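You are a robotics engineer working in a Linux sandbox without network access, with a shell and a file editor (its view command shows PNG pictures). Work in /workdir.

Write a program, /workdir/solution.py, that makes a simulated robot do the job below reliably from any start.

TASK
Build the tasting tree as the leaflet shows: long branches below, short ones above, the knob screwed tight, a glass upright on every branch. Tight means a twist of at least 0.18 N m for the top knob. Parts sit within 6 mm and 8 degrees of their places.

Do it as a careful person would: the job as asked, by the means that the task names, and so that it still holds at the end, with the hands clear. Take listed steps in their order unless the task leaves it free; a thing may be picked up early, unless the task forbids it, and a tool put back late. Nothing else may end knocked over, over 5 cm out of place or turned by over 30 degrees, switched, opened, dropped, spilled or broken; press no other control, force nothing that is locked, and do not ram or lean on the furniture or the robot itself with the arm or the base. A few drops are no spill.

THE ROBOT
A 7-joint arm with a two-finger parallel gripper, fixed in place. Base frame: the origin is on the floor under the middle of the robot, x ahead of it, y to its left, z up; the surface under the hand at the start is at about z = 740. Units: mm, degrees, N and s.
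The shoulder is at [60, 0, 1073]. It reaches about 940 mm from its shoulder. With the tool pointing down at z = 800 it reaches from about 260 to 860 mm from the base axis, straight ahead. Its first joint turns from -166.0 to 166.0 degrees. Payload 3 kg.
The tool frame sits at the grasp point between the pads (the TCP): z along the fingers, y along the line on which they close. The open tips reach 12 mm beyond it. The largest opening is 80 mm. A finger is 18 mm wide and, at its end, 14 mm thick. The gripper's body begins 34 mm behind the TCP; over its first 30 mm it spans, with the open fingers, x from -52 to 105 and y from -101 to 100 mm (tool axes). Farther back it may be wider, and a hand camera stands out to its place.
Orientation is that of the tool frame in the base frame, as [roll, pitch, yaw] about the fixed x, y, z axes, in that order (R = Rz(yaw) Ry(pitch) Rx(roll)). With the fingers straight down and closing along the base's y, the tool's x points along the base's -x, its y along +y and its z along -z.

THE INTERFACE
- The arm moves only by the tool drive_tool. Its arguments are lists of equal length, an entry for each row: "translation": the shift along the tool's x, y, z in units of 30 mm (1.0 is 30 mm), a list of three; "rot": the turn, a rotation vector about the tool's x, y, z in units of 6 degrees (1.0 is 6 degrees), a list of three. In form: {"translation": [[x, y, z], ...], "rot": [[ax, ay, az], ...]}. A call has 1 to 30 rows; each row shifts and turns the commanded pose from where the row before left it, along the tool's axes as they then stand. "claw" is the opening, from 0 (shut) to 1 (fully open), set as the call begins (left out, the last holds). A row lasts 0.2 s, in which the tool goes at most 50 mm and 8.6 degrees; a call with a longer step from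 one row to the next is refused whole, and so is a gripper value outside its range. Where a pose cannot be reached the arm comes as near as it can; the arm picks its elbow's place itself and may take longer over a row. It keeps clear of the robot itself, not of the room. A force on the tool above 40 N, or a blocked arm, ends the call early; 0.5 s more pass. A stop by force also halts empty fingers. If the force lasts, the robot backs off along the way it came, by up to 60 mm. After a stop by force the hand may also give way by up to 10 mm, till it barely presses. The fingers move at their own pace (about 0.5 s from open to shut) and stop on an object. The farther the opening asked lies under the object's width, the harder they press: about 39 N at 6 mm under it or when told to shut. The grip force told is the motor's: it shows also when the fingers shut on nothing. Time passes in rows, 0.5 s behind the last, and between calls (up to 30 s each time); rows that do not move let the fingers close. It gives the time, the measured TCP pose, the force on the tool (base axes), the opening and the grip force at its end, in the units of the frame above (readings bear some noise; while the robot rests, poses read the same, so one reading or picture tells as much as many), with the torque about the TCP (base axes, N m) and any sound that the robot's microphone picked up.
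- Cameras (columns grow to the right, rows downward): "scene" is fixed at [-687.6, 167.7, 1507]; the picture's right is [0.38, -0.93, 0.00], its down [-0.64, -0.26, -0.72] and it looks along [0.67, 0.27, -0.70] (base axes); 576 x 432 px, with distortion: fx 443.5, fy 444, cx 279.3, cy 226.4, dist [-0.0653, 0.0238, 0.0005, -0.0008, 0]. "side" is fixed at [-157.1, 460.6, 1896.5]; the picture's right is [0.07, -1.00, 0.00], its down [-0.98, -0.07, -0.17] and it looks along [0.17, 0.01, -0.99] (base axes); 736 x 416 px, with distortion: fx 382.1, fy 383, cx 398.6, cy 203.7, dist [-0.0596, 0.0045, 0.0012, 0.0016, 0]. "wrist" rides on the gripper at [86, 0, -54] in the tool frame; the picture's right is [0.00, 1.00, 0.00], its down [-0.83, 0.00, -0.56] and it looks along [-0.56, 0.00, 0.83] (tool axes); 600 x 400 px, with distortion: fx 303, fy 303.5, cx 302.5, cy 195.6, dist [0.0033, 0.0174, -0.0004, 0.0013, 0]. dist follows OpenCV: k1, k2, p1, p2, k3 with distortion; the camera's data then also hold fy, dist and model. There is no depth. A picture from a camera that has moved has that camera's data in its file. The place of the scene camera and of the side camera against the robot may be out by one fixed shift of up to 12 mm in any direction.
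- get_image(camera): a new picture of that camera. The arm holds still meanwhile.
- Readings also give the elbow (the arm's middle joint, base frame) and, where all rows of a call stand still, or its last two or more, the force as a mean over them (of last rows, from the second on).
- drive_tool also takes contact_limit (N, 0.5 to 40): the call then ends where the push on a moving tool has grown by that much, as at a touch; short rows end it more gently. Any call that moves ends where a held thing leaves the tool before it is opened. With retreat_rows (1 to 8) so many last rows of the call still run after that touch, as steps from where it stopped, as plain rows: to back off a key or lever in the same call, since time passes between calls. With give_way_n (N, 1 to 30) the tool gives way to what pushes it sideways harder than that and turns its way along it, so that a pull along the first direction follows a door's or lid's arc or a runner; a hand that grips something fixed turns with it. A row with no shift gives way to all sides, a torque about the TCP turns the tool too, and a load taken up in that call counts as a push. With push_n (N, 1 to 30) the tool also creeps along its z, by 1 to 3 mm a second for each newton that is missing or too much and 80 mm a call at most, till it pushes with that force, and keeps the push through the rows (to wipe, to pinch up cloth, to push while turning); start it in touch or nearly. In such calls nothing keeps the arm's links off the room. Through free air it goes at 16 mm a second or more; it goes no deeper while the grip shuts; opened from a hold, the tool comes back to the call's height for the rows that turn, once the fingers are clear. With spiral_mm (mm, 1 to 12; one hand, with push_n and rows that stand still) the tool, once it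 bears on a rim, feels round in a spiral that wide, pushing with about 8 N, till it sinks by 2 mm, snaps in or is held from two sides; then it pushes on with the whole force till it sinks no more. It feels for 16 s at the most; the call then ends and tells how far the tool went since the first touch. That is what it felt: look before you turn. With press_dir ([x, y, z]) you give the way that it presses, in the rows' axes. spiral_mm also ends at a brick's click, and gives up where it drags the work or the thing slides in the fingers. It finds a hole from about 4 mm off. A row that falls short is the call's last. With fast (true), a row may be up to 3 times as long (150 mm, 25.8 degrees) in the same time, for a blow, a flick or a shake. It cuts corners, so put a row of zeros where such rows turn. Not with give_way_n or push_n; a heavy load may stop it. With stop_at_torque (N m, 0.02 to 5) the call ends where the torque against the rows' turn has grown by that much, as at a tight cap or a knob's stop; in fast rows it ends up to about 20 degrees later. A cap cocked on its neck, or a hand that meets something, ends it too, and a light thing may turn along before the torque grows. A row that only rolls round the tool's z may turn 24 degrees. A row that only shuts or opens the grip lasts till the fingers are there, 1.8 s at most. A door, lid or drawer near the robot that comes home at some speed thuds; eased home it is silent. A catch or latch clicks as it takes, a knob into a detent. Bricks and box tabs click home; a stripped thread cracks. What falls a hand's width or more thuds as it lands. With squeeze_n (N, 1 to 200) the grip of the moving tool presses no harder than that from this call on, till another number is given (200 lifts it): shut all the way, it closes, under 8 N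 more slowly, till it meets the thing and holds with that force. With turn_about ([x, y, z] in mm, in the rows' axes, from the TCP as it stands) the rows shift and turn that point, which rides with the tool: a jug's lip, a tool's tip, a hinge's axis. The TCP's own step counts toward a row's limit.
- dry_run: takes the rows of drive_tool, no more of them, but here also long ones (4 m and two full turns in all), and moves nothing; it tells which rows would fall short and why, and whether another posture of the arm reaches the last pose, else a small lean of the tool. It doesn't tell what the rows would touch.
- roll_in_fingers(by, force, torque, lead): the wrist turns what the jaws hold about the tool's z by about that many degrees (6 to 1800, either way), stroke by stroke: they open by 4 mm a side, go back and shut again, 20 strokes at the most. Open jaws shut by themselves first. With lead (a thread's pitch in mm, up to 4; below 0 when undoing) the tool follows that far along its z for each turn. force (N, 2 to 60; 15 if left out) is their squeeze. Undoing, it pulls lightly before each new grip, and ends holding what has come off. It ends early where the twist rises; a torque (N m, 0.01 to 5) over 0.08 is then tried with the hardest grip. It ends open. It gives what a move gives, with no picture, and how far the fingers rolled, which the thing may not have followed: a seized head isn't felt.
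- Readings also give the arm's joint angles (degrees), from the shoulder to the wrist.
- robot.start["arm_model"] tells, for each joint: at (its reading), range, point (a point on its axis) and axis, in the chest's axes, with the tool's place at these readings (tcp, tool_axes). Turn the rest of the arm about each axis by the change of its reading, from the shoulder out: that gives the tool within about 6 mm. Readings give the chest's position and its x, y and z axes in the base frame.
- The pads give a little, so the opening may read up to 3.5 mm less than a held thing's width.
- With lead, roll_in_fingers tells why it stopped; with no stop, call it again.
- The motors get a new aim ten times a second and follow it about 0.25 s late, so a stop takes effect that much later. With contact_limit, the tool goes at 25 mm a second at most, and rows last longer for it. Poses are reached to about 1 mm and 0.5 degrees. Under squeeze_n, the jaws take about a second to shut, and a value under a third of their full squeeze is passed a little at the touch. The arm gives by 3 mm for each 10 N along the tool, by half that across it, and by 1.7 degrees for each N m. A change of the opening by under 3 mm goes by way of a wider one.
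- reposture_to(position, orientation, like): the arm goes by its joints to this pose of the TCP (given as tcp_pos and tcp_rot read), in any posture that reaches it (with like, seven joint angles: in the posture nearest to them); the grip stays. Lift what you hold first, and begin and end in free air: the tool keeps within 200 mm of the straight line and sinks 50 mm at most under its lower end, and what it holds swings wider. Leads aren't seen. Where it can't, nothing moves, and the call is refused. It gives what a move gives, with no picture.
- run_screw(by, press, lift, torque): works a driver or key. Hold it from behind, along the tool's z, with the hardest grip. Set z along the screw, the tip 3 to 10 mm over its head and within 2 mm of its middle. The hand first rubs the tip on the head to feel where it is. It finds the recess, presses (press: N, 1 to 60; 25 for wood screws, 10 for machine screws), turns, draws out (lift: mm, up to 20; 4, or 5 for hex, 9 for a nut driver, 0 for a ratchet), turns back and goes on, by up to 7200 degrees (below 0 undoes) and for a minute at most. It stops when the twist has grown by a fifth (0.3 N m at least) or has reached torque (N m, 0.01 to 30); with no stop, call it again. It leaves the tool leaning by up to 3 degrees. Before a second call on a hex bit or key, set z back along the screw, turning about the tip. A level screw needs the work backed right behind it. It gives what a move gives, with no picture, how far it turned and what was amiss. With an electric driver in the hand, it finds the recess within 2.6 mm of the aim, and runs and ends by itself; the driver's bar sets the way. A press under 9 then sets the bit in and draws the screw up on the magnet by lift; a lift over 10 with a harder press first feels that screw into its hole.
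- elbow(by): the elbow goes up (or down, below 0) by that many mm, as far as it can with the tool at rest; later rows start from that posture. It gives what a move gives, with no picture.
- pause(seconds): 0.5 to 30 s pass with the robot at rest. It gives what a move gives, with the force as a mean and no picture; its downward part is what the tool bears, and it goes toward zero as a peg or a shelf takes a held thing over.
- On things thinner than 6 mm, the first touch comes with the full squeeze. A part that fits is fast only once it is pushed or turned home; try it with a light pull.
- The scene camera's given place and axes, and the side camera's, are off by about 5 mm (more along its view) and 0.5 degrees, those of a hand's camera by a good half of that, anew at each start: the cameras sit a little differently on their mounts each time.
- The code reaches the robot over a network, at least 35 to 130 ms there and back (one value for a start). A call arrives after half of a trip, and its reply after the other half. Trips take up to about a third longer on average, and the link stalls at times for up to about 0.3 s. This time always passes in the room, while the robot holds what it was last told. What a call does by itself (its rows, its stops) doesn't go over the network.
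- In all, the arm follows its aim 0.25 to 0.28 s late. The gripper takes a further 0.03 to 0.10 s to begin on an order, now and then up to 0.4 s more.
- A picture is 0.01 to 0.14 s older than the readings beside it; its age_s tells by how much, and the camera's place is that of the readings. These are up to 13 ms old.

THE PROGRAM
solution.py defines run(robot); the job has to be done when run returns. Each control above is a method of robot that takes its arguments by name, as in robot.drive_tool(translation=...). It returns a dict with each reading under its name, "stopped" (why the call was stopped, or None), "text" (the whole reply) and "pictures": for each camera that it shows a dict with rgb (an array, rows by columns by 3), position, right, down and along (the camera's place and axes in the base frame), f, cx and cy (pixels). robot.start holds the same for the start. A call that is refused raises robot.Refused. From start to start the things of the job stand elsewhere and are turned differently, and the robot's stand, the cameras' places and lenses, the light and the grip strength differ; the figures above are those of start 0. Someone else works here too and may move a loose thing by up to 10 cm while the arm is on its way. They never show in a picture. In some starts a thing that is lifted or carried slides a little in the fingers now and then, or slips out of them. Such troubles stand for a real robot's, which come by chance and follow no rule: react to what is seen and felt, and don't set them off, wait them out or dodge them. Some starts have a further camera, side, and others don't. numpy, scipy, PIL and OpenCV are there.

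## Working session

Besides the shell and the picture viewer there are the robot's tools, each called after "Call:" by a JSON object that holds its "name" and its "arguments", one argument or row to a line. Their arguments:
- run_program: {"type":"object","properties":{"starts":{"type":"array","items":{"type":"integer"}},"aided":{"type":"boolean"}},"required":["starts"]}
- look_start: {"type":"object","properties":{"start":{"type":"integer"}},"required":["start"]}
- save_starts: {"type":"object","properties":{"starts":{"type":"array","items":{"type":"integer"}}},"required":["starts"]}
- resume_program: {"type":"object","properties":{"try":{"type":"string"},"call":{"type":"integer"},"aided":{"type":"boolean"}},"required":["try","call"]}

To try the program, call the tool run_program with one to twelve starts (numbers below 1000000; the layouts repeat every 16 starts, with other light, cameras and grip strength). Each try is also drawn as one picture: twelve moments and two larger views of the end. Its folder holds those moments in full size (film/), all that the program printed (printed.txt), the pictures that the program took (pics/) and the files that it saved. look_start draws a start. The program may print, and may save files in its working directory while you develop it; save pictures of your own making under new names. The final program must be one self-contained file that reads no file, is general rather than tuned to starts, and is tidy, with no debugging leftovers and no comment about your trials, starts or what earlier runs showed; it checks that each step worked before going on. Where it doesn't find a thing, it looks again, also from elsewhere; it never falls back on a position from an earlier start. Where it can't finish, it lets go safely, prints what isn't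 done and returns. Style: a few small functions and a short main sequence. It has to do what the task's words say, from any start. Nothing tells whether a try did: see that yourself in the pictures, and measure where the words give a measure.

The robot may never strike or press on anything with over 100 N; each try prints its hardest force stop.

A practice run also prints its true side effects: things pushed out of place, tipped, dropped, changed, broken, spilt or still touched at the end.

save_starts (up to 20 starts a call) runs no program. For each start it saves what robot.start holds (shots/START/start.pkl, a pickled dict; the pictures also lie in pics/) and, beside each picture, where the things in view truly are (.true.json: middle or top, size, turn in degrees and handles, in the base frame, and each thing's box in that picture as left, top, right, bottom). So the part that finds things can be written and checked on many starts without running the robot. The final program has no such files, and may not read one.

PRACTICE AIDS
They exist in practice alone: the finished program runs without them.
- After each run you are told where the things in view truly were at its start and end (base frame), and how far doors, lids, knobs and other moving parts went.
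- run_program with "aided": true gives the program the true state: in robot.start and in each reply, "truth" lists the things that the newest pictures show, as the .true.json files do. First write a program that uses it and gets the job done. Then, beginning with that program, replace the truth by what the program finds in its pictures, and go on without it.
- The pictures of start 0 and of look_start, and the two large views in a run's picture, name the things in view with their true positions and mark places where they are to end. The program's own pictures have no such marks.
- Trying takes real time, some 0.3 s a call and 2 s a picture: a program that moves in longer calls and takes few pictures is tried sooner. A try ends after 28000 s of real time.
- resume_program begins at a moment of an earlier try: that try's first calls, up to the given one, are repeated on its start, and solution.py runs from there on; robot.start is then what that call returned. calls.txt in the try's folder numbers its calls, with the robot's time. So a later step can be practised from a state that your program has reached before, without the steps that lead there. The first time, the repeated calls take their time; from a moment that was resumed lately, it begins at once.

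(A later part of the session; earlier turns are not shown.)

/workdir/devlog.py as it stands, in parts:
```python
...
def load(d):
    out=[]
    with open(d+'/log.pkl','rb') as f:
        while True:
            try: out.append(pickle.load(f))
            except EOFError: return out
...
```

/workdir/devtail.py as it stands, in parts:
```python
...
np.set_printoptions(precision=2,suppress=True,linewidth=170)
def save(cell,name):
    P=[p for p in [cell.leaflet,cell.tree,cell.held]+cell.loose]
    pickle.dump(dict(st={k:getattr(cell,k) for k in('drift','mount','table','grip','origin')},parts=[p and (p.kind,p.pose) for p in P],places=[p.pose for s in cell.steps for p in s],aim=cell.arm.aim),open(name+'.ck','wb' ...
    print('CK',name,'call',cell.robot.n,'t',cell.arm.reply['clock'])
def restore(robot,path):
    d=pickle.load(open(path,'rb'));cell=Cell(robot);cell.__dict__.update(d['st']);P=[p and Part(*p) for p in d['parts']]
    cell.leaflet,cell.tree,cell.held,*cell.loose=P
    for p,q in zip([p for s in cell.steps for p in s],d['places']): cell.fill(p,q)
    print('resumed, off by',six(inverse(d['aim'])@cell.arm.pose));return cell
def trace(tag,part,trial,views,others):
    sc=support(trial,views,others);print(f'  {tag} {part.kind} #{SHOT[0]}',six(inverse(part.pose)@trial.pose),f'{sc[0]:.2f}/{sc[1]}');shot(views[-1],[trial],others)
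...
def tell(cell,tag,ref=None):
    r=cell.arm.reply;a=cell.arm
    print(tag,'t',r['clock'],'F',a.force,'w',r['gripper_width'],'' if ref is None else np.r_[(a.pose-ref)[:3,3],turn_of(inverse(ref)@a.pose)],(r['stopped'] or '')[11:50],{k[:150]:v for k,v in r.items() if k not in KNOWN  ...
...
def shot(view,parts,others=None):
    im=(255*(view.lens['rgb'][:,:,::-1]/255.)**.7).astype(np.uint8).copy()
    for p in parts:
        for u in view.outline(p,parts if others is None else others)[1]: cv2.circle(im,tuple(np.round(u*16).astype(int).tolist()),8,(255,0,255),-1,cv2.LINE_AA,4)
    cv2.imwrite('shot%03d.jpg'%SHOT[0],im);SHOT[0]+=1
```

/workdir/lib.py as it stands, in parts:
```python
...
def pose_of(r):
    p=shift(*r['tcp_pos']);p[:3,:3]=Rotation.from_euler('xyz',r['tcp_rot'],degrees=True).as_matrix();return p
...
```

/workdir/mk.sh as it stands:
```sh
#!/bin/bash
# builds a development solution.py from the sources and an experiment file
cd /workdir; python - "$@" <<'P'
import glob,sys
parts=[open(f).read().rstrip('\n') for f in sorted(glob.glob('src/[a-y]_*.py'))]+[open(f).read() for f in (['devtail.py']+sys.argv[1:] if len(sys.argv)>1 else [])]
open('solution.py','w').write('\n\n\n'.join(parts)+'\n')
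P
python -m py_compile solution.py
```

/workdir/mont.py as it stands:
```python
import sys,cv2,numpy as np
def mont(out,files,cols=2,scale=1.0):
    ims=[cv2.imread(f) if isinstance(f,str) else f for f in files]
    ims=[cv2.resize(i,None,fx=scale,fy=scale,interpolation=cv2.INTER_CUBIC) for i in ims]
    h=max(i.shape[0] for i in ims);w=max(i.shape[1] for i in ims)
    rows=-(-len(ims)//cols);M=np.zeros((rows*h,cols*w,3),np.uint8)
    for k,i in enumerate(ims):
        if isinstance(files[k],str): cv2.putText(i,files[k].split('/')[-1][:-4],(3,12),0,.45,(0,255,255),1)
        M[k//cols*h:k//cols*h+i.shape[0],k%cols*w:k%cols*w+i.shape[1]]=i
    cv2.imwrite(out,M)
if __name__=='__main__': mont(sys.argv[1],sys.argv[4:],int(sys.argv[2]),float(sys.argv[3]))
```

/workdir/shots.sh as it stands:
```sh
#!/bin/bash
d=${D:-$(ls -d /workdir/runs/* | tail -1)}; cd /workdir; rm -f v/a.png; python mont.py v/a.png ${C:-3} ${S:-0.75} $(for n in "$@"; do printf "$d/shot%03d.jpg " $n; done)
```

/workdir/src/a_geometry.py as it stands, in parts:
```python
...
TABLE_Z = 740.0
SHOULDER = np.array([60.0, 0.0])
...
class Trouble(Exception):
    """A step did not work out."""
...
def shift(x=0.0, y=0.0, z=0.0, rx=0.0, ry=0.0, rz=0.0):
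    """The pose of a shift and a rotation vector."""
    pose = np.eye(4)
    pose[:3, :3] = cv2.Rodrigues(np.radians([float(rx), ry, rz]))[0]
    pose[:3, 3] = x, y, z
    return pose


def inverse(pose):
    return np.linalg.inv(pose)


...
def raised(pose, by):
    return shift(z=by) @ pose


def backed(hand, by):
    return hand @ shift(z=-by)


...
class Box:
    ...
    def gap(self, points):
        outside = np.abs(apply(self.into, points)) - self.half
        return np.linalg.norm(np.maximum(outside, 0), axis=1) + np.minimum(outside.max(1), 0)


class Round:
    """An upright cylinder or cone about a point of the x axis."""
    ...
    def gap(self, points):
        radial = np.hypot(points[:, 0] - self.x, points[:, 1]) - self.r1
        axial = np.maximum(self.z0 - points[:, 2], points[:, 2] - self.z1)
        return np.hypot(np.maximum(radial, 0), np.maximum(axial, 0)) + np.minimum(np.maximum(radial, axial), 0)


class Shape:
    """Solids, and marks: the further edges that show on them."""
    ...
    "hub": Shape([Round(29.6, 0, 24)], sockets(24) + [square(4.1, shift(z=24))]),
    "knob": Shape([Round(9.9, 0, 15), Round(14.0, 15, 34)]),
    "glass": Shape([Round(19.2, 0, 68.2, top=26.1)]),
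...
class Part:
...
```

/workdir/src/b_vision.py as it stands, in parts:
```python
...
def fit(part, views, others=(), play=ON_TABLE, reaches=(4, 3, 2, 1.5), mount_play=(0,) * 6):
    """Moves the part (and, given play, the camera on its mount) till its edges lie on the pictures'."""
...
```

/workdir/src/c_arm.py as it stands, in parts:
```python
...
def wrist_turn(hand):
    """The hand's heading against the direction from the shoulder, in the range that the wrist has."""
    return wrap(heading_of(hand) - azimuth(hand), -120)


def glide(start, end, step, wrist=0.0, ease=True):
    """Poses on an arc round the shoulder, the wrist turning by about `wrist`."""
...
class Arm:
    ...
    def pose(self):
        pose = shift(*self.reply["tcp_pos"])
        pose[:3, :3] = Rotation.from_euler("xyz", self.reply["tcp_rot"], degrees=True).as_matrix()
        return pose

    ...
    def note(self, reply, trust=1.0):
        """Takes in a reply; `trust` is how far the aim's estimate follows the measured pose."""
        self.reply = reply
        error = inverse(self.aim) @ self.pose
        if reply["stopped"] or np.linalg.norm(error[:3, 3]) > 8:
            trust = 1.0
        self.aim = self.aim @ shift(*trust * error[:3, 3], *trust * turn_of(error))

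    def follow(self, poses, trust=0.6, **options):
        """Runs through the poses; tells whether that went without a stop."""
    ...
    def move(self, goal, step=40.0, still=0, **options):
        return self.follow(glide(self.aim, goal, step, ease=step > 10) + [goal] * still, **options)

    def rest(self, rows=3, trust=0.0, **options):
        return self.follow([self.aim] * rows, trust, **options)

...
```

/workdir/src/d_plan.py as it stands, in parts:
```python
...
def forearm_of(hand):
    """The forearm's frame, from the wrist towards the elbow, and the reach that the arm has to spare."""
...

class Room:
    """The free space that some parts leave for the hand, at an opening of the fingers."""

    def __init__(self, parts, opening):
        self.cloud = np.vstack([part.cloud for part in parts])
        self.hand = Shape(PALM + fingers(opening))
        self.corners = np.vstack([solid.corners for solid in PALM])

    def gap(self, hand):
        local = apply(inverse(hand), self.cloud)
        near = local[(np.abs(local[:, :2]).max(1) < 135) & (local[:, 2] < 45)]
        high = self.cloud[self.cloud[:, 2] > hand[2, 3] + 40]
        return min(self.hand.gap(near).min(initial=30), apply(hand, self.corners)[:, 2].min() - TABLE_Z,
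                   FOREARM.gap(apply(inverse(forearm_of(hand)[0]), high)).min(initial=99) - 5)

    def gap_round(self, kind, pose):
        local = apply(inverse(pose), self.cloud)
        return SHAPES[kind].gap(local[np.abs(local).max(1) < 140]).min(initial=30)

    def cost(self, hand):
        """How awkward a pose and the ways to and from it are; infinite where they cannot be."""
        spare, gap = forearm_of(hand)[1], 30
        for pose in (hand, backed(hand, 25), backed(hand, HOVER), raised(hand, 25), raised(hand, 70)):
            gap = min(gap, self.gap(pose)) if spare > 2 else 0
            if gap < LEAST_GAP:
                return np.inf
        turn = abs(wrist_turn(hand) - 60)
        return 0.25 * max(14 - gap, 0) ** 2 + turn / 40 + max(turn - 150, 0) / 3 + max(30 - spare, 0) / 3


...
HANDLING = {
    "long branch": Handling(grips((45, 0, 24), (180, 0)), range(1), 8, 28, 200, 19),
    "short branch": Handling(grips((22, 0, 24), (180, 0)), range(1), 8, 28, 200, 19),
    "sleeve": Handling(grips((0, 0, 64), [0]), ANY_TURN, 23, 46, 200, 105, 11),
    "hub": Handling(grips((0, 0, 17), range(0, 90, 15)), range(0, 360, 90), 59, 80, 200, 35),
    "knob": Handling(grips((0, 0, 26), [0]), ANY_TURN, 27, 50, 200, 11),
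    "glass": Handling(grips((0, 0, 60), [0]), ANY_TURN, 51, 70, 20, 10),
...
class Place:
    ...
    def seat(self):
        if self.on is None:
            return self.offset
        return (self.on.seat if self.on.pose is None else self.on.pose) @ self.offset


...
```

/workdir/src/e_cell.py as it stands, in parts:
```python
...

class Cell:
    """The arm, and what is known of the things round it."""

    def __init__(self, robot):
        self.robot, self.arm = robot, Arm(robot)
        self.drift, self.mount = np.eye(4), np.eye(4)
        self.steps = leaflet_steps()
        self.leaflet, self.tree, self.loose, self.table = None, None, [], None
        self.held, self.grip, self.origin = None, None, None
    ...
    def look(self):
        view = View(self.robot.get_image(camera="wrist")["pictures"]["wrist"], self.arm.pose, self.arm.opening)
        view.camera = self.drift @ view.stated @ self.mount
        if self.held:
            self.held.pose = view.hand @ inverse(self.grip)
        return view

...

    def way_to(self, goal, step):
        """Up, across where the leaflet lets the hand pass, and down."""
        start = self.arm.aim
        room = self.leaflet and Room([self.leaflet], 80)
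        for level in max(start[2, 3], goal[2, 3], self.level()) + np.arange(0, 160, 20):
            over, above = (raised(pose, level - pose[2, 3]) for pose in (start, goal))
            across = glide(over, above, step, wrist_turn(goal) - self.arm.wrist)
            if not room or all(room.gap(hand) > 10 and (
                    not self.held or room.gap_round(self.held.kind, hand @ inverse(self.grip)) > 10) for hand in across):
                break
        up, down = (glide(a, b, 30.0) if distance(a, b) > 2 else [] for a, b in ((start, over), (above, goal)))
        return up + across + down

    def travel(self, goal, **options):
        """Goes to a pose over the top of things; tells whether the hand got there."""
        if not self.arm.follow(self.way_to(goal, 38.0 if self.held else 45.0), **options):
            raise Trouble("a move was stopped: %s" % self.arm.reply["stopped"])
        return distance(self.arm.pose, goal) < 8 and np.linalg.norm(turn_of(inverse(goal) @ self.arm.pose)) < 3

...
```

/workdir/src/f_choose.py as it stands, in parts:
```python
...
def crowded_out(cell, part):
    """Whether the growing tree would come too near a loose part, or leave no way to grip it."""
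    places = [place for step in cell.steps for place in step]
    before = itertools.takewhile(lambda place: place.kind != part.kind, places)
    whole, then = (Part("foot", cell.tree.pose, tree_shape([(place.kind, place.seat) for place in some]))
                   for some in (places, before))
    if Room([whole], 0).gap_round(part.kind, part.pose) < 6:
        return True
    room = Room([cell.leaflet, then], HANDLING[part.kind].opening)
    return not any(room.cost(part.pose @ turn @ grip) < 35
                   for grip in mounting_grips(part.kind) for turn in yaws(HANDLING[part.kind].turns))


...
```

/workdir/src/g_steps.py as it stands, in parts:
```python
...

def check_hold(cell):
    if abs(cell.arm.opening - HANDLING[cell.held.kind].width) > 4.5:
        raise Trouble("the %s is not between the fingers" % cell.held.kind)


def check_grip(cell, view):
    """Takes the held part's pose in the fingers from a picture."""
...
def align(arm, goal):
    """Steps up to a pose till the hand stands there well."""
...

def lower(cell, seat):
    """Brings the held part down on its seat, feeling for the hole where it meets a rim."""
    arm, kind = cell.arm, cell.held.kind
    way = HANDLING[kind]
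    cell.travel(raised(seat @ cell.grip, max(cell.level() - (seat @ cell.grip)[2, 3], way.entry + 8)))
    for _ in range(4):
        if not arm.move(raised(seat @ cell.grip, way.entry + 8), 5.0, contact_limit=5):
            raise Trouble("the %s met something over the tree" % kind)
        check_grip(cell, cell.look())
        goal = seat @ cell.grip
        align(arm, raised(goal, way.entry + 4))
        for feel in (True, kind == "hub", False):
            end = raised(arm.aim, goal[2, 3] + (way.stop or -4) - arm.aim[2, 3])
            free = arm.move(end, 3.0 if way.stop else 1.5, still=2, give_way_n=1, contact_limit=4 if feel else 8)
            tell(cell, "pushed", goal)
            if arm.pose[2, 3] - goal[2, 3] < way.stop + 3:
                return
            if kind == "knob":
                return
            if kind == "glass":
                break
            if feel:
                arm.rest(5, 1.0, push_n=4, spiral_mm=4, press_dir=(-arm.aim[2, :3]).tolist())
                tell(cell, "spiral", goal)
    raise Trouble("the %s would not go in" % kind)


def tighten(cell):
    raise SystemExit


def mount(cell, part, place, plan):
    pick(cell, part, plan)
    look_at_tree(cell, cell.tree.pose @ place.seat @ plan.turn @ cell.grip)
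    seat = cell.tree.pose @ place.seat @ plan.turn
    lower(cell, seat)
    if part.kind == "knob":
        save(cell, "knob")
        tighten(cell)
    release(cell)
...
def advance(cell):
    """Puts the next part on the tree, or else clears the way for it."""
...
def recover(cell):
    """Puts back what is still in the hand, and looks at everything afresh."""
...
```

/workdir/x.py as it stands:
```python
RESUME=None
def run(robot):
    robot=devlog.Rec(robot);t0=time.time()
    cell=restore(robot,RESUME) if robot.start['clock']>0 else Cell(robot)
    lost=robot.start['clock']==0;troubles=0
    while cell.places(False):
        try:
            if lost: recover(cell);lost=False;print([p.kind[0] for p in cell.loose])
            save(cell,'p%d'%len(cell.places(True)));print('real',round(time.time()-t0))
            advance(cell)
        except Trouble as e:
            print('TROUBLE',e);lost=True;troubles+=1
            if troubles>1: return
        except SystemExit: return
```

View /workdir/v/a.png

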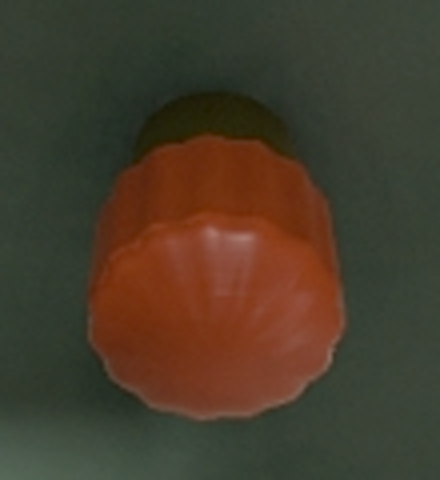

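```bash
cd /workdir; python - <<'E'
s=open('src/a_geometry.py').read()
s=s.replace("Shape([Round(9.9, 0, 15), Round(14.0, 15, 34)])","Shape([Round(11.0, 0, 16.8), Round(13.8, 16.8, 33.5)])")
open('src/a_geometry.py','w').write(s)
s=open('src/d_plan.py').read()
s=s.replace('''class Room:''','''def within_reach(hand):
    """The pose, drawn in towards the shoulder if the arm would be stretched."""
    while forearm_of(hand)[1] < 8:
        hand = shift(*(SHOULDER - hand[:2, 3]) / 200) @ hand
    return hand


class Room:''')
open('src/d_plan.py','w').write(s)
s=open('src/e_cell.py').read()
a=s.index("    def way_to");b=s.index("    def travel")
s=s[:a]+'''    def way_to(self, goal, step):
        """Up, across where the leaflet lets the hand pass, and down."""
        start = self.arm.aim
        room = self.leaflet and Room([self.leaflet], 80)
        for level in self.level() + np.arange(0, 200, 20):
            up, down = (climb(pose, level) for pose in (start, goal))
            across = glide(up[-1], down[-1], step, wrist_turn(goal) - self.arm.wrist)
            if not room or all(room.gap(hand) > 10 and (
                    not self.held or room.gap_round(self.held.kind, hand @ inverse(self.grip)) > 10) for hand in across):
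                break
        return legs(up) + across + legs(down[::-1])

'''+s[b:]
s=s.replace('''class Cell:''','''def climb(hand, level):
    """Poses from the hand's up to a level: straight up, or partly inwards where the reach ends."""
    top = raised(hand, level - hand[2, 3])
    if top[2, 3] < hand[2, 3] + 2:
        return [hand]
    if forearm_of(top)[1] > 8 or top[2, 3] < TABLE_Z + 170:
        return [hand, top]
    return [hand, raised(hand, max(TABLE_Z + 150 - hand[2, 3], 2)), within_reach(top)]


def legs(corners):
    return [pose for a, b in zip(corners, corners[1:]) for pose in glide(a, b, 30.0)]


class Cell:''')
open('src/e_cell.py','w').write(s)
s=open('src/f_choose.py').read()
s=s.replace('''    places = [place for step in cell.steps for place in step]
    before''','''    if np.linalg.norm((part.at - cell.tree.at)[:2]) > 300:
        return False
    places = [place for step in cell.steps for place in step]
    before''')
open('src/f_choose.py','w').write(s)
s=open('src/g_steps.py').read()
a=s.index("def lower");b=s.index("def tighten")
s=s[:a]+'''def push_home(arm, way, goal, feel):
    """Pushes the held part down, feeling for the hole where it gets no farther; tells whether it is home."""
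    height, spirals = np.inf, 0
    for limit in (4, 6, 6, 6, 6, 6):
        end = raised(arm.aim, goal[2, 3] + (way.stop or -4) - arm.aim[2, 3])
        arm.move(end, 3.0 if way.stop else 1.5, still=2, give_way_n=1, contact_limit=limit)
        tell(CELL[0], "pushed", goal)
        before, height = height, arm.pose[2, 3] - goal[2, 3]
        if height < way.stop + 3:
            return True
        if height > before - 1.5:
            if spirals == feel:
                return False
            spirals += 1
            arm.rest(5, 1.0, push_n=4, spiral_mm=4, press_dir=(-arm.aim[2, :3]).tolist())
            tell(CELL[0], "spiral", goal)
            height = arm.pose[2, 3] - goal[2, 3]
            if height < way.stop + 3:
                return True
    return False


def lower(cell, seat):
    """Brings the held part down on its seat."""
    arm, kind = cell.arm, cell.held.kind
    way = HANDLING[kind]
    cell.travel(raised(seat @ cell.grip, max(cell.level() - (seat @ cell.grip)[2, 3], way.entry + 8)))
    for _ in range(4):
        if not arm.move(raised(seat @ cell.grip, way.entry + 8), 5.0, contact_limit=5):
            raise Trouble("the %s met something over the tree" % kind)
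        check_grip(cell, cell.look())
        goal = seat @ cell.grip
        align(arm, raised(goal, way.entry + 4))
        if kind == "knob":
            save(cell, "knob")
            raise SystemExit
        if push_home(arm, way, goal, 0 if kind == "glass" else 2):
            return
    raise Trouble("the %s would not go in" % kind)


'''+s[b:]
open('src/g_steps.py','w').write(s)
s=open('devtail.py').read()
s=s.replace("def save(cell,name):\n","CELL=[None]\ndef save(cell,name):\n    CELL[0]=cell\n").replace("cell=Cell(robot);cell.__dict__","cell=CELL[0]=Cell(robot);cell.__dict__")
open('devtail.py','w').write(s)
E
sed -i "s#^RESUME=.*#RESUME='/workdir/runs/017_start1/knobfirst.ck'#" x.py; grep -n "CK p6" runs/017_start1/printed.txt; cp runs/017_start1/p6.ck runs/017_start1/knobfirst.ck; ./mk.sh x.py
```

```text
72:CK p6 call 153 t 374.2
82:CK p6 call 183 t 449.3
```

Call:
{"name": "resume_program", "arguments": {
  "try": "017_start1",
  "call": 183
}}

```text
start 1: the program crashed; ended at 526 s after 15 calls; force stops 0; side effects: none; picture: runs/018_start1/film.png
truly, at the start (base frame, mm): tree foot middle [101.0, 546.0, 827.0], turned -104.0 degrees; trunk sleeve middle [103.0, 354.0, 775.0], turned 120.0 degrees; upper hub middle [201.0, 362.0, 752.0], turned 15.0 degrees; long branch middle [-193.0, 391.0, 755.0], turned -96.0 degrees; tasting glass middle [364.0, 541.0, 774.0], turned 174.0 degrees; long branch middle [-361.0, 495.0, 755.0], turned 53.0 degrees; tasting glass middle [632.0, 608.0, 774.0], turned 86.0 degrees; long branch middle [-203.0, 516.0, 755.0], turned 168.0 degrees; tasting glass middle [292.0, 383.0, 774.0], turned 171.0 degrees; long branch middle [-209.0, 698.0, 755.0], turned -84.0 degrees; tasting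 glass middle [556.0, 368.0, 774.0], turned 99.0 degrees; short branch middle [-2.0, 380.0, 755.0], turned -169.0 degrees; tasting glass middle [440.0, 338.0, 774.0], turned -43.0 degrees; short branch middle [-54.0, 466.0, 755.0], turned 176.0 degrees; tasting glass middle [494.0, 511.0, 774.0], turned 86.0 degrees; short branch middle [-68.0, 554.0, 755.0], turned -171.0 degrees
truly, at the end (base frame, mm): tree foot middle [101.0, 546.0, 827.0], turned -104.0 degrees; trunk sleeve middle [105.0, 343.0, 775.0], turned 118.0 degrees; upper hub middle [201.0, 362.0, 752.0], turned 15.0 degrees; long branch middle [89.0, 489.0, 788.0], turned -102.0 degrees; tasting glass middle [364.0, 541.0, 774.0], turned 174.0 degrees; long branch middle [-362.0, 496.0, 755.0], turned 54.0 degrees; tasting glass middle [632.0, 608.0, 774.0], turned 86.0 degrees; long branch middle [172.0, 529.0, 805.0], turned -14.0 degrees; tasting glass middle [292.0, 383.0, 774.0], turned 171.0 degrees; long branch middle [-209.0, 698.0, 755.0], turned -84.0 degrees; tasting glass middle [556.0, 368.0, 774.0], turned 99.0 degrees; short branch middle [-1.0, 380.0, 755.0], turned -169.0 degrees; tasting glass middle [440.0, 338.0, 774.0], turned -43.0 degrees; short branch middle [-54.0, 466.0, 755.0], turned 176.0 degrees; tasting glass middle [494.0, 511.0, 774.0], turned 86.0 degrees; short branch middle [-68.0, 554.0, 755.0], turned -171.0 degrees
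resumed, off by [-273.63  509.14 -173.07  -56.85   18.39  135.26]
CK p6 call 0 t 487.2
real 0
  refit knob #0 [-1.18  0.54  0.    0.    0.    0.  ] 0.69/75
shut t 502.2 F [-0.23  0.04 -0.02] w 26.8 [ 0.55 -1.08  0.34  0.1  -0.2   0.  ]  
  inhand knob #1 [ 0.55 -0.39  0.77 -0.08  0.19  0.  ] 0.58/52
  refit foot #2 [ 0.49 -0.66  0.    0.    0.   -0.15] 0.21/1028
TROUBLE the tree is not where it was
set down t 521.8 F [ 0.5 -0.7  0. ] w 26.8 [-0.45  0.72  0.14  0.    0.   -0.1 ] row 8: the force on the tool changed by 
Traceback (most recent call last):
  File "solution.py", line 1256, in run
    if lost: recover(cell);lost=False;print([p.kind[0] for p in cell.loose])
             ~~~~~~~^^^^^^
  File "solution.py", line 1211, in recover
    cell.survey()
    ~~~~~~~~~~~^^
  File "solution.py", line 919, in survey
    views += self.overview(radius, turn, lean)
             ~~~~~~~~~~~~~^^^^^^^^^^^^^^^^^^^^
  File "solution.py", line 884, in overview
    top = table_top(fixed + views, 25.0)[:, :2] - SHOULDER
          ~~~~~~~~~^^^^^^^^^^^^^^^^^^^^^
  File "solution.py", line 474, in table_top
    green = np.vstack([rays_to_level(view, view.colours["green"], TABLE_Z) for view in views])
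ValueError: need at least one array to concatenate
```

```bash
cd /workdir; cat > e1.py <<'E'
def run(robot):
    robot=devlog.Rec(robot);cell=CELL[0]=Cell(robot);arm=cell.arm
    cell.steps=cell.steps[1:]
    for i in range(7):
        try:
            if i==0 or lost: recover(cell);lost=False
            advance(cell)
        except Trouble as e: print('TROUBLE',e);lost=True
        except SystemExit: break
    seat=cell.tree.pose@shift(z=163);goal=seat@inverse(seat)@raised(arm.aim,-15);print(arm.reply['text'])
    def down(): return (-arm.aim[2,:3]).tolist()
    arm.move(raised(goal,-2),1.0,still=2,give_way_n=1,contact_limit=4);tell(cell,'push',goal)
    arm.rest(5,1.0,push_n=4);tell(cell,'press',goal)
    for i in range(2):
        arm.follow([arm.aim@shift(rz=15*k) for k in range(1,5)]+[arm.aim@shift(rz=60)]*2,1.0,push_n=4,stop_at_torque=0.1);tell(cell,'turn',goal);print(arm.reply['torque'])
    for i in range(8):
        r=robot.roll_in_fingers(by=720,force=15,lead=1.0,torque=0.25);arm.note(r);tell(cell,'roll',goal);print(r['text'].split('chest axes')[1][50:])
        v=cell.look();shot(v,[])
        if r['stopped']: break
    arm.move(backed(arm.aim,60),10.0,claw=0.6);v=cell.look();k=Part('knob',seat);fit(k,[v],play=(2,2,5,0,0,0));trace('end',Part('knob',seat),k,[v],[])
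E
./mk.sh e1.py
```

```text
(no output)
```

Call:
{"name": "run_program", "arguments": {
  "starts": [2]
}}

```text
start 2: the program ran to its end; ended at 477 s after 159 calls; force stops 0; side effects: none; picture: runs/019_start2/film.png
truly, at the start (base frame, mm): tree foot middle [479.0, 417.0, 827.0], turned -136.0 degrees; trunk sleeve middle [319.0, 453.0, 775.0], turned 158.0 degrees; upper hub middle [352.0, 356.0, 752.0], turned 38.0 degrees; long branch middle [74.0, 587.0, 755.0], turned 11.0 degrees; tasting glass middle [501.0, 184.0, 774.0], turned 151.0 degrees; long branch middle [165.0, 651.0, 755.0], turned 129.0 degrees; tasting glass middle [562.0, 104.0, 774.0], turned 148.0 degrees; long branch middle [243.0, 691.0, 755.0], turned 131.0 degrees; tasting glass middle [815.0, 50.0, 774.0], turned -164.0 degrees; long branch middle [394.0, 789.0, 755.0], turned 104.0 degrees; tasting glass middle [552.0, 261.0, 774.0], turned -105.0 degrees; short branch middle [463.0, 637.0, 755.0], turned 79.0 degrees; tasting glass middle [721.0, 256.0, 774.0], turned 140.0 degrees; short branch middle [217.0, 481.0, 755.0], turned 118.0 degrees; tasting glass middle [684.0, 36.0, 774.0], turned -157.0 degrees; short branch middle [287.0, 546.0, 755.0], turned -50.0 degrees
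truly, at the end (base frame, mm): tree foot middle [459.0, 497.0, 827.0], turned -134.0 degrees; trunk sleeve middle [458.0, 496.0, 844.0], turned 143.0 degrees; upper hub middle [459.0, 496.0, 891.0], turned 91.0 degrees; long branch middle [74.0, 587.0, 755.0], turned 11.0 degrees; tasting glass middle [501.0, 184.0, 774.0], turned 151.0 degrees; long branch middle [165.0, 651.0, 755.0], turned 129.0 degrees; tasting glass middle [562.0, 104.0, 774.0], turned 148.0 degrees; long branch middle [243.0, 691.0, 755.0], turned 131.0 degrees; tasting glass middle [815.0, 50.0, 774.0], turned -164.0 degrees; long branch middle [0.0, 722.0, 755.0], turned 65.0 degrees; tasting glass middle [552.0, 261.0, 774.0], turned -105.0 degrees; short branch middle [777.0, -85.0, 755.0], turned -126.0 degrees; tasting glass middle [721.0, 256.0, 774.0], turned 140.0 degrees; short branch middle [217.0, 481.0, 755.0], turned 118.0 degrees; tasting glass middle [684.0, 36.0, 774.0], turned -157.0 degrees; short branch middle [287.0, 546.0, 755.0], turned -50.0 degrees
 #15 [-0.06 -0.1   0.    0.    0.    0.25] 0.79/198
shut t 266.4 F [ 0.1  -0.18  1.48] w 58.5 [-1.88 -0.92  2.1  -0.    0.1   0.18]  
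  inhand hub #16 [ 0.65 -0.44  0.23  0.14  0.05 -0.17] 0.80/158
  refit foot #17 [-0.1  -0.29  0.    0.    0.    0.43] 0.75/409
  inhand hub #18 [-0.09 -0.08 -0.03 -0.23 -0.05 -0.15] 0.79/158
pushed t 281.8 F [ 0.9  0.9 -1.9] w 58.5 [ 0.87  0.41 21.3   0.09 -0.4  -0.26] row 14: the force on the tool changed b 
pushed t 285.9 F [-0.6  0.2 -0.2] w 58.5 [ 0.87  0.61  0.1   0.09 -0.3  -0.26] row 18: the force on the tool changed b 
  refit hub #19 [ 0.48 -0.6  -0.65  0.04 -0.37  0.43] 0.83/186
  refit knob #20 [ 0.64 -0.21  0.    0.    0.    0.  ] 0.65/75
shut t 301.5 F [ 0.1  -0.07 -0.01] w 26.9 [ 0.93 -1.09 -1.1   0.2  -0.   -0.2 ]  
  inhand knob #21 [ 0.32 -0.55  1.   -0.03 -1.18  0.01] 0.58/59
  refit foot #22 [ 1.06 -0.25  0.    0.    0.   -0.07] 0.77/509
  inhand knob #23 [-0.09 -0.22  0.06  0.01  0.44 -0.  ] 0.52/63
CK knob call 147 t 315.6
clock: 315.6
tcp_pos: [458.1, 496.5, 942.2]
tcp_rot: [-179.8, -0.8, -73.6]
wrist_force: [-0.8, 0.1, 0.0]
mean force: [0.08, 0.15, -0.12]
torque: [0.0, -0.04, -0.05]
gripper_width: 26.9
gripper_force: 26.4
joint angles: [33.4, 24.7, 19.8, 106.0, -11.4, 51.5, -47.8]
elbow: [214.0, 132.3, 1327.8]
joints allow a turn about the tool's z of: [180.0, -180.0]
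chest position: [-0.1, 0.0, 1073.1]
chest axes: [[1.0, 0.0, 0.0], [0.0, 1.0, 0.0], [0.0, 0.0, 1.0]]
push t 317.9 F [ 0.8  0.3 -0.7] w 26.9 [ 0.72 -0.46  6.91  0.01  0.02 -0.  ] row 9: the force on the tool changed by 
press t 319.5 F [-0.42 -1.43  3.68] w 26.9 [ 0.72 -0.46  6.91  0.01  0.02 -0.  ]  
turn t 321.3 F [-3.74 -2.31  3.32] w 26.9 [-0.18 -0.16  6.61 -0.23 -0.16 59.9 ]  
[0.08, 0.24, -0.01]
turn t 323.1 F [-4.6  1.   3.3] w 26.9 [ -0.78   1.04   6.61  -0.15   0.11 119.7 ]  
[-0.04, 0.0, -0.01]
roll t 371.3 F [ 0.21 -0.34 -0.04] w 42.1 [  0.42   0.94   4.21   0.25   0.59 120.5 ]  {'fingers rolled': 720.0, 'strokes': 5}
0]]
fingers rolled: 720.0
strokes: 5
roll t 420.1 F [-0.04 -0.26 -0.34] w 42.1 [  0.02   0.74   4.41   0.94   1.31 120.6 ]  {'fingers rolled': 720.0, 'strokes': 5}
0]]
fingers rolled: 720.0
strokes: 5
roll t 474.8 F [ 0.12 -0.17  0.1 ] w 41.9 [ 0.52  1.14  3.31 -0.08  1.11 26.79] t the wrist rose to the torque asked fo {'fingers rolled': 605.0, 'strokes': 6}
0]]
fingers rolled: 605.0
strokes: 6
stopped: the twist at the wrist rose to the torque asked for
  end knob #27 [ 0.49 -0.14 -0.67  0.    0.    0.  ] 0.62/75
```

```bash
cd /workdir; ls runs/019_start2 | grep -v shot; grep -E "TROUBLE|moving|calib" runs/019_start2/printed.txt; python - <<'E'
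s=open('src/g_steps.py').read()
s=s.replace('''        if kind == "knob":
            save(cell, "knob")
            raise SystemExit
''','')
s=s.replace('''def tighten(cell):
    raise SystemExit
''','''def tighten(cell):
    """Starts the knob on its thread and rolls it down till it is tight twice running."""
    arm, stops = cell.arm, 0
    arm.follow([arm.aim @ shift(rz=min(15 * row, 60)) for row in range(1, 7)], 1.0, push_n=4, stop_at_torque=0.1)
    for _ in range(8):
        arm.note(cell.robot.roll_in_fingers(by=1080, force=15, lead=PITCH, torque=TWIST))
        tell(cell, "roll")
        stops = stops + 1 if "torque asked" in (arm.reply["stopped"] or "") else 0
        if stops == 2:
            return
    raise Trouble("the knob does not get tight")
''')
s=s.replace('''        save(cell, "knob")
''','')
s=s.replace('''def check_hold''','''PITCH, TWIST = 1.25, 0.26


def check_hold''',1)
s=s.replace('''        end = raised(arm.aim, goal[2, 3] + (way.stop or -4) - arm.aim[2, 3])
        arm.move(end, 3.0 if way.stop else 1.5, still=2, give_way_n=1, contact_limit=limit)
''','''        end = raised(arm.aim, goal[2, 3] + way.stop - 4 - arm.aim[2, 3])
        arm.move(end, 3.0 if way.entry > 50 else 1.5, still=2, give_way_n=1, contact_limit=limit)
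''')
s=s.replace("if height < way.stop + 3:","if height < way.stop + 2.2:")
open('src/g_steps.py','w').write(s)
s=open('src/d_plan.py').read()
s=s.replace("ANY_TURN, 23, 46, 200, 105, 11)","ANY_TURN, 23, 46, 200, 105, 15)").replace("ANY_TURN, 27, 50, 200, 11)","ANY_TURN, 27, 50, 200, 11, 6.5)")
open('src/d_plan.py','w').write(s)
E
sed -i "s#^RESUME=.*#RESUME=None#; s/troubles>1/troubles>3/" x.py; ./mk.sh x.py
```

```text
calls.txt
film
film.png
knob.ck
log.pkl
pics
printed.txt
solution.py
  calibrate foot #0 [-10.61  -0.82   1.92   0.     0.     1.34] 0.02/1542
TROUBLE the foot did not stay in its place
  calibrate foot #1 [-3.67 -5.7   0.3   0.    0.   -0.66] 0.70/1573
moving a long branch aside
moving a short branch aside
TROUBLE a move was stopped: stopped in row 19: the held thing left the tool; the commanded pose is now the measured one
moving a hub aside
```

Call:
{"name": "run_program", "arguments": {
  "starts": [2]
}}

```text
start 2: the program ran to its end; ended at 601 s after 249 calls; force stops 0; side effects: tr knob is still touched; picture: runs/020_start2/film.png
truly, at the start (base frame, mm): tree foot middle [479.0, 417.0, 827.0], turned -136.0 degrees; trunk sleeve middle [319.0, 453.0, 775.0], turned 158.0 degrees; upper hub middle [352.0, 356.0, 752.0], turned 38.0 degrees; long branch middle [74.0, 587.0, 755.0], turned 11.0 degrees; tasting glass middle [501.0, 184.0, 774.0], turned 151.0 degrees; long branch middle [165.0, 651.0, 755.0], turned 129.0 degrees; tasting glass middle [562.0, 104.0, 774.0], turned 148.0 degrees; long branch middle [243.0, 691.0, 755.0], turned 131.0 degrees; tasting glass middle [815.0, 50.0, 774.0], turned -164.0 degrees; long branch middle [394.0, 789.0, 755.0], turned 104.0 degrees; tasting glass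 middle [552.0, 261.0, 774.0], turned -105.0 degrees; short branch middle [463.0, 637.0, 755.0], turned 79.0 degrees; tasting glass middle [721.0, 256.0, 774.0], turned 140.0 degrees; short branch middle [217.0, 481.0, 755.0], turned 118.0 degrees; tasting glass middle [684.0, 36.0, 774.0], turned -157.0 degrees; short branch middle [287.0, 546.0, 755.0], turned -50.0 degrees
truly, at the end (base frame, mm): tree foot middle [485.0, 411.0, 827.0], turned -129.0 degrees; trunk sleeve middle [485.0, 411.0, 844.0], turned 130.0 degrees; upper hub middle [485.0, 411.0, 891.0], turned 6.0 degrees; long branch middle [531.0, 468.0, 805.0], turned 51.0 degrees; tasting glass middle [501.0, 184.0, 774.0], turned 151.0 degrees; long branch middle [439.0, 354.0, 805.0], turned -129.0 degrees; tasting glass middle [562.0, 104.0, 774.0], turned 148.0 degrees; long branch middle [542.0, 364.0, 805.0], turned -39.0 degrees; tasting glass middle [815.0, 50.0, 774.0], turned -164.0 degrees; long branch middle [428.0, 457.0, 805.0], turned 141.0 degrees; tasting glass middle [552.0, 261.0, 774.0], turned -105.0 degrees; short branch middle [463.0, 637.0, 755.0], turned 79.0 degrees; tasting glass middle [721.0, 256.0, 774.0], turned 140.0 degrees; short branch middle [217.0, 481.0, 755.0], turned 118.0 degrees; tasting glass middle [684.0, 36.0, 774.0], turned -157.0 degrees; short branch middle [287.0, 546.0, 755.0], turned -50.0 degrees
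fit sleeve #29 [-0.8   0.09 -0.5   0.02  0.24 -0.  ] 0.68/41
CK p5 call 155 t 379.2
real 692
  refit hub #30 [0.34 0.03 0.   0.   0.   0.03] 0.85/137
shut t 390.1 F [-0.14 -0.23  0.21] w 58.6 [ 1.42 -0.71 -0.    0.   -0.1  -0.01]  
  inhand hub #31 [ 3.06  0.8  -0.48 -0.21 -4.14 -0.01] 0.11/122
TROUBLE the hub has slid in the fingers
set down t 403.7 F [-0.2 -0.1 -1.4] w 57.9 [ 0.72  1.29 11.4   0.22 -0.   -0.11] row 16: the force on the tool changed b 
  refit foot #32 [-0.54  0.8   0.    0.    0.    0.25] 0.69/4682
['k', 's', 'g', 'h', 's', 's', 'g', 'g', 'g', 'g', 'g', 's', 'g', 'g']
CK p5 call 176 t 420.2
real 802
  refit hub #33 [ 0.34 -0.3   0.    0.    0.   -0.2 ] 0.86/125
shut t 447.0 F [-0.01  0.1   0.28] w 58.5 [ 0.24 -0.56 -1.7  -0.01  0.   -0.21]  
  inhand hub #34 [ 2.13 -0.34  1.08  0.24 -5.27 -0.35] 0.20/133
TROUBLE the hub has slid in the fingers
set down t 460.5 F [ 0.3 -0.6 -0.9] w 58.2 [-0.26 -1.26 13.5   0.01 -0.1  -0.03] row 16: the force on the tool changed b 
  refit foot #35 [ 0.02 -2.92  0.    0.    0.    2.45] 0.68/4658
['k', 's', 's', 'g', 's', 'h', 'g', 'g', 'g', 'g', 'g', 's', 'g', 'g']
CK p5 call 198 t 477.1
real 923
  refit hub #36 [0.49 0.26 0.   0.   0.   0.16] 0.88/128
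shut t 504.1 F [ 0.15 -0.12  0.09] w 58.9 [-0.59  0.08 -1.5   0.15 -0.1   0.07]  
  inhand hub #37 [ 2.49 -0.43  0.32  0.17 -5.48  0.31] 0.37/123
TROUBLE the hub has slid in the fingers
set down t 517.4 F [-0.7  0.1  0.1] w 58.6 [-0.69 -0.32 18.3  -0.01  0.    0.15] row 16: the force on the tool changed b 
  refit foot #38 [-0.28 -4.95  0.    0.    0.    4.16] 0.68/4670
['k', 's', 'h', 'g', 's', 's', 'g', 'g', 'g', 'g', 'g', 's', 'g', 'g']
CK p5 call 220 t 534.6
real 1043
  refit hub #39 [ 0.71 -0.56  0.    0.    0.   -0.38] 0.89/180
shut t 561.2 F [-0.03 -0.15  2.68] w 58.9 [-0.15  0.4  -1.2   0.14 -0.2   0.36]  
  inhand hub #40 [ 0.61 -0.17 -0.19  0.08 -0.03 -0.35] 0.82/132
  refit foot #41 [ 0.01 -0.27  0.    0.    0.   -0.07] 0.75/1067
  inhand hub #42 [-0.14  0.45  0.84 -0.15  0.04 -0.07] 0.80/135
pushed t 580.3 F [0.2 0.5 0.7] w 58.9 [-0.07  0.13  0.56  0.13 -0.34  0.26] row 13: the force on the tool changed b 
  refit hub #43 [ 0.14 -0.21  0.14  0.01 -0.07 -0.21] 0.84/162
CK p6 call 240 t 584.7
real 1142
  refit knob #44 [ 0.09 -0.06  0.    0.    0.    0.  ] 0.61/76
shut t 594.8 F [ 0.2  -0.06 -0.01] w 26.6 [-0.16 -0.7   0.1  -0.    0.    0.1 ]  
  inhand knob #45 [-3.58 -0.23 -0.52 -0.01  3.84  0.  ] 0.28/49
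TROUBLE the knob has slid in the fingers
```

```bash
cd /workdir; grep -nE "TROUBLE|moving|calib|spiral" runs/020_start2/printed.txt | cut -c1-150; cat > slip.py <<'E'
"where the hand was when things left it"
from lib import *
import sys
for d in sys.argv[1:]:
  L=devlog.load(d);prev=L[0][2];t_lift=None
  for i,(n,k,r) in enumerate(L):
    if not isinstance(r,dict) or 'tcp_pos' not in r: continue
    if k.get('claw')==0.0: t_lift=r['clock'];p_lift=r['tcp_pos']
    if 'left the tool' in (r['stopped'] or '') or 'heard' in r:
        p=pose_of(prev);P=[]
        for t,w in zip(k.get('translation',[]),k.get('rot',[])): p=p@shift(*np.array(t)*30,*np.array(w)*6);P.append(p[:3,3].round().astype(int).tolist())
        print(d,i,r['stopped'],r.get('heard'),'since grip',round(r['clock']-t_lift,1),'from',p_lift,'at',r['tcp_pos'],'w',prev['gripper_width'],r['gripper_width'],'rows',len(P),P[::4])
    prev=r
E
python slip.py runs/019_start2 runs/012_start1; ./shots.sh 31 44 45; grep -A8 "moving a short" runs/019_start2/printed.txt | cut -c1-160
```

```text
1:  calibrate foot #0 [-3.75 -5.4   0.2   0.    0.   -0.12] 0.70/1564
2:moving a short branch aside
27:spiral t 161.4 F [-1.01 -0.57  2.35] w 7.5 [-0.24 -1.09  6.96 -0.72 -2.41 -1.26] row 5: it sank and bears again, or is h {'the tool went since the 
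29:spiral t 179.8 F [0.25 0.73 2.87] w 7.5 [-2.04  1.11  2.46  0.28 -3.22  2.18]  {'the tool went since the first touch': [-2.1, 2.2, -3.6]}
42:spiral t 232.7 F [-0.14 -0.34  3.34] w 7.7 [ 0.54  0.12  3.12  0.28 -0.72 -0.02] row 5: it sank and bears again, or is h {'the tool went since the 
44:spiral t 247.1 F [-0.55 -0.44  3.35] w 7.7 [-0.56  0.92  0.42 -0.01 -0.92 -1.1 ] row 5: it sank and bears again, or is h {'the tool went since the 
48:moving a long branch aside
62:spiral t 331.0 F [ 0.37 -0.41  1.46] w 8.0 [ 0.84  0.3  -0.26  0.03 -0.94  0.05] row 5: it sank and bears again, or is h {'the tool went since the 
78:TROUBLE the hub has slid in the fingers
87:TROUBLE the hub has slid in the fingers
96:TROUBLE the hub has slid in the fingers
114:TROUBLE the knob has slid in the fingers
runs/019_start2 92 stopped in row 19: the held thing left the tool; the commanded pose is now the measured one thud since grip 6.1 from [350.9, 356.5, 759.0] at [333.1, 496.1, 959.2] w 58.9 0.1 rows 19 [[352, 357, 784], [352, 357, 867], [352, 357, 951], [351, 396, 957], [339, 477, 957]]
runs/012_start1 524 stopped in row 17: the held thing left the tool; the commanded pose is now the measured one thud since grip 5.4 from [-239.8, 579.4, 804.8] at [-240.9, 580.8, 896.6] w 21.7 0.2 rows 17 [[-240, 580, 832], [-240, 580, 927], [-240, 580, 1004], [-240, 580, 958], [-240, 580, 890]]
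moving a short branch aside
  refit short branch #4 [ 0.87 -0.9   0.    0.    0.   -0.66] 0.74/233
shut t 119.3 F [0.05 0.03 0.06] w 7.8 [ 1.27 -0.2   0.3   0.05 -0.1   0.28]  
set down t 137.5 F [0.  0.  0.1] w 7.8 [-0.09 -0.82 -0.2  -0.02  0.1  -0.13] row 8: the force on the tool changed by 
  refit short branch #5 [ 0.3   1.11  0.    0.    0.   -0.36] 0.77/221
  refit sleeve #6 [-0.02 -1.06  0.    0.    0.    0.  ] 0.65/44
shut t 162.0 F [0.06 0.09 0.12] w 23.4 [-0.54  0.52  0.7  -0.1  -0.1  -0.  ]  
  inhand sleeve #7 [-0.3  -0.08  1.07  0.1  -0.12  0.  ] 0.53/74
  refit foot #8 [-0.14 -0.07  0.    0.    0.    0.44] 0.76/430
```

View /workdir/v/a.png

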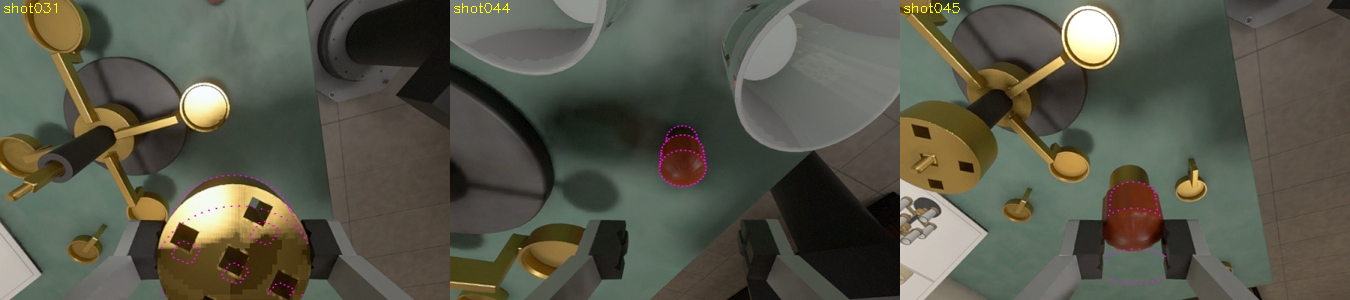

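```bash
cd /workdir; sed -n 8,66p runs/020_start2/printed.txt | grep -vE "^(CK|real|shut)" | sed 's/row [0-9]*: the force on the tool chang.*/stop/' | cut -c1-130
```

```text
  refit long branch #3 [-1.17 -1.26  0.    0.    0.   -0.25] 0.76/260
  inhand long branch #4 [-0.2   0.31 -0.15  0.27 -0.08  0.42] 0.68/177
  refit foot #5 [ 0.33 -1.23  0.    0.    0.   -0.36] 0.73/405
  inhand long branch #6 [-0.02  0.34 -0.24 -0.16 -0.15 -0.1 ] 0.64/176
pushed t 107.9 F [ 0.4  0.8 -0.3] w 7.4 [ 0.06 -0.2  18.19 -0.28  0.12  0.05] stop
pushed t 111.3 F [-0.2  1.  -0.1] w 7.3 [-0.24  0.4  -0.11 -0.12 -0.57 -0.15] stop
  refit long branch #7 [-0.73 -1.03  1.2   0.14  1.17  0.29] 0.74/246
  refit long branch #8 [-1.06 -1.84  0.    0.    0.    0.46] 0.76/259
  inhand long branch #9 [-0.46 -0.19  0.03  0.17  0.21  0.55] 0.68/178
  refit foot #10 [ 1.23 -0.08  0.    0.    0.    0.8 ] 0.73/587
  inhand long branch #11 [ 0.64 -0.    0.   -0.04 -0.5  -0.03] 0.70/181
pushed t 154.7 F [ 0.6 -0.2  0.2] w 7.5 [ 1.06 -1.19 18.86  0.03  0.08  0.03] stop
pushed t 156.0 F [-0.1  0.5 -0.2] w 7.5 [ 0.86 -1.09 18.46  0.05 -0.42  0.13] stop
spiral t 161.4 F [-1.01 -0.57  2.35] w 7.5 [-0.24 -1.09  6.96 -0.72 -2.41 -1.26] row 5: it sank and bears again, or is h {'the too
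pushed t 162.6 F [ 0.   1.7 -0.7] w 7.5 [-0.04 -1.29  6.36 -0.72 -2.51 -1.26] stop
spiral t 179.8 F [0.25 0.73 2.87] w 7.5 [-2.04  1.11  2.46  0.28 -3.22  2.18]  {'the tool went since the first touch': [-2.1, 2.2,
pushed t 181.0 F [1.  0.8 1.8] w 7.5 [-2.14  0.81  1.76  0.34 -3.22  1.98] stop
  refit long branch #12 [-0.8  -0.17  1.27  0.02  1.06 -0.36] 0.68/246
  refit long branch #13 [0.09 1.59 0.   0.   0.   0.14] 0.80/221
  inhand long branch #14 [-0.83  0.   -0.81  0.11 -0.04  0.35] 0.64/174
  refit foot #15 [ 0.58 -0.07  0.    0.    0.    0.57] 0.69/719
  inhand long branch #16 [ 0.8   0.02  1.4  -0.12  0.26  0.27] 0.65/173
pushed t 218.3 F [-0.9  0.  -0.4] w 7.8 [ 0.64  0.02 19.32 -0.    0.08  0.08] stop
pushed t 221.4 F [-0.1 -0.2 -1.2] w 7.8 [ 0.24  0.62  5.12 -0.02 -0.82 -0.02] stop
pushed t 222.8 F [-0.9 -1.1  0.9] w 7.8 [ 0.24  0.62  4.92 -0.02 -0.92 -0.02] stop
spiral t 232.7 F [-0.14 -0.34  3.34] w 7.7 [ 0.54  0.12  3.12  0.28 -0.72 -0.02] row 5: it sank and bears again, or is h {'the too
pushed t 233.9 F [ 0.2 -0.9  0.4] w 7.7 [ 0.44  0.22  2.82  0.3  -0.72  0.08] stop
spiral t 247.1 F [-0.55 -0.44  3.35] w 7.7 [-0.56  0.92  0.42 -0.01 -0.92 -1.1 ] row 5: it sank and bears again, or is h {'the too
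  refit long branch #17 [-0.27 -0.29  0.87 -0.13  0.35  0.05] 0.63/244
moving a long branch aside
  refit long branch #18 [ 1.23 -3.22  0.    0.    0.   -0.01] 0.70/224
set down t 279.3 F [-0.7 -0.8  1. ] w 7.9 [-0.55 -0.5   0.1  -0.   -0.1  -0.35] stop
  refit long branch #19 [ 0.14 -0.44  0.    0.    0.    0.34] 0.70/220
  refit long branch #20 [-1.4   0.4   0.    0.    0.   -0.22] 0.75/248
  inhand long branch #21 [-1.02 -0.3   0.23  0.03  0.18 -0.04] 0.66/178
  refit foot #22 [-0.81 -1.42  0.    0.    0.    0.94] 0.70/810
  inhand long branch #23 [ 0.   -0.31 -0.2   0.19  0.06  0.43] 0.68/177
pushed t 324.5 F [-0.3 -0.3  0.4] w 8.0 [-0.16  1.1  19.24  0.13  0.26  0.05] stop
pushed t 325.9 F [-0.4 -0.7 -0.9] w 8.0 [-0.26  1.4  17.94  0.05 -0.14  0.15] stop
spiral t 331.0 F [ 0.37 -0.41  1.46] w 8.0 [ 0.84  0.3  -0.26  0.03 -0.94  0.05] row 5: it sank and bears again, or is h {'the too
  refit long branch #24 [-0.09  0.05  1.79 -0.08  1.28  0.04] 0.70/226
  refit sleeve #25 [-0.75 -1.36  0.    0.    0.    0.  ] 0.64/44
```

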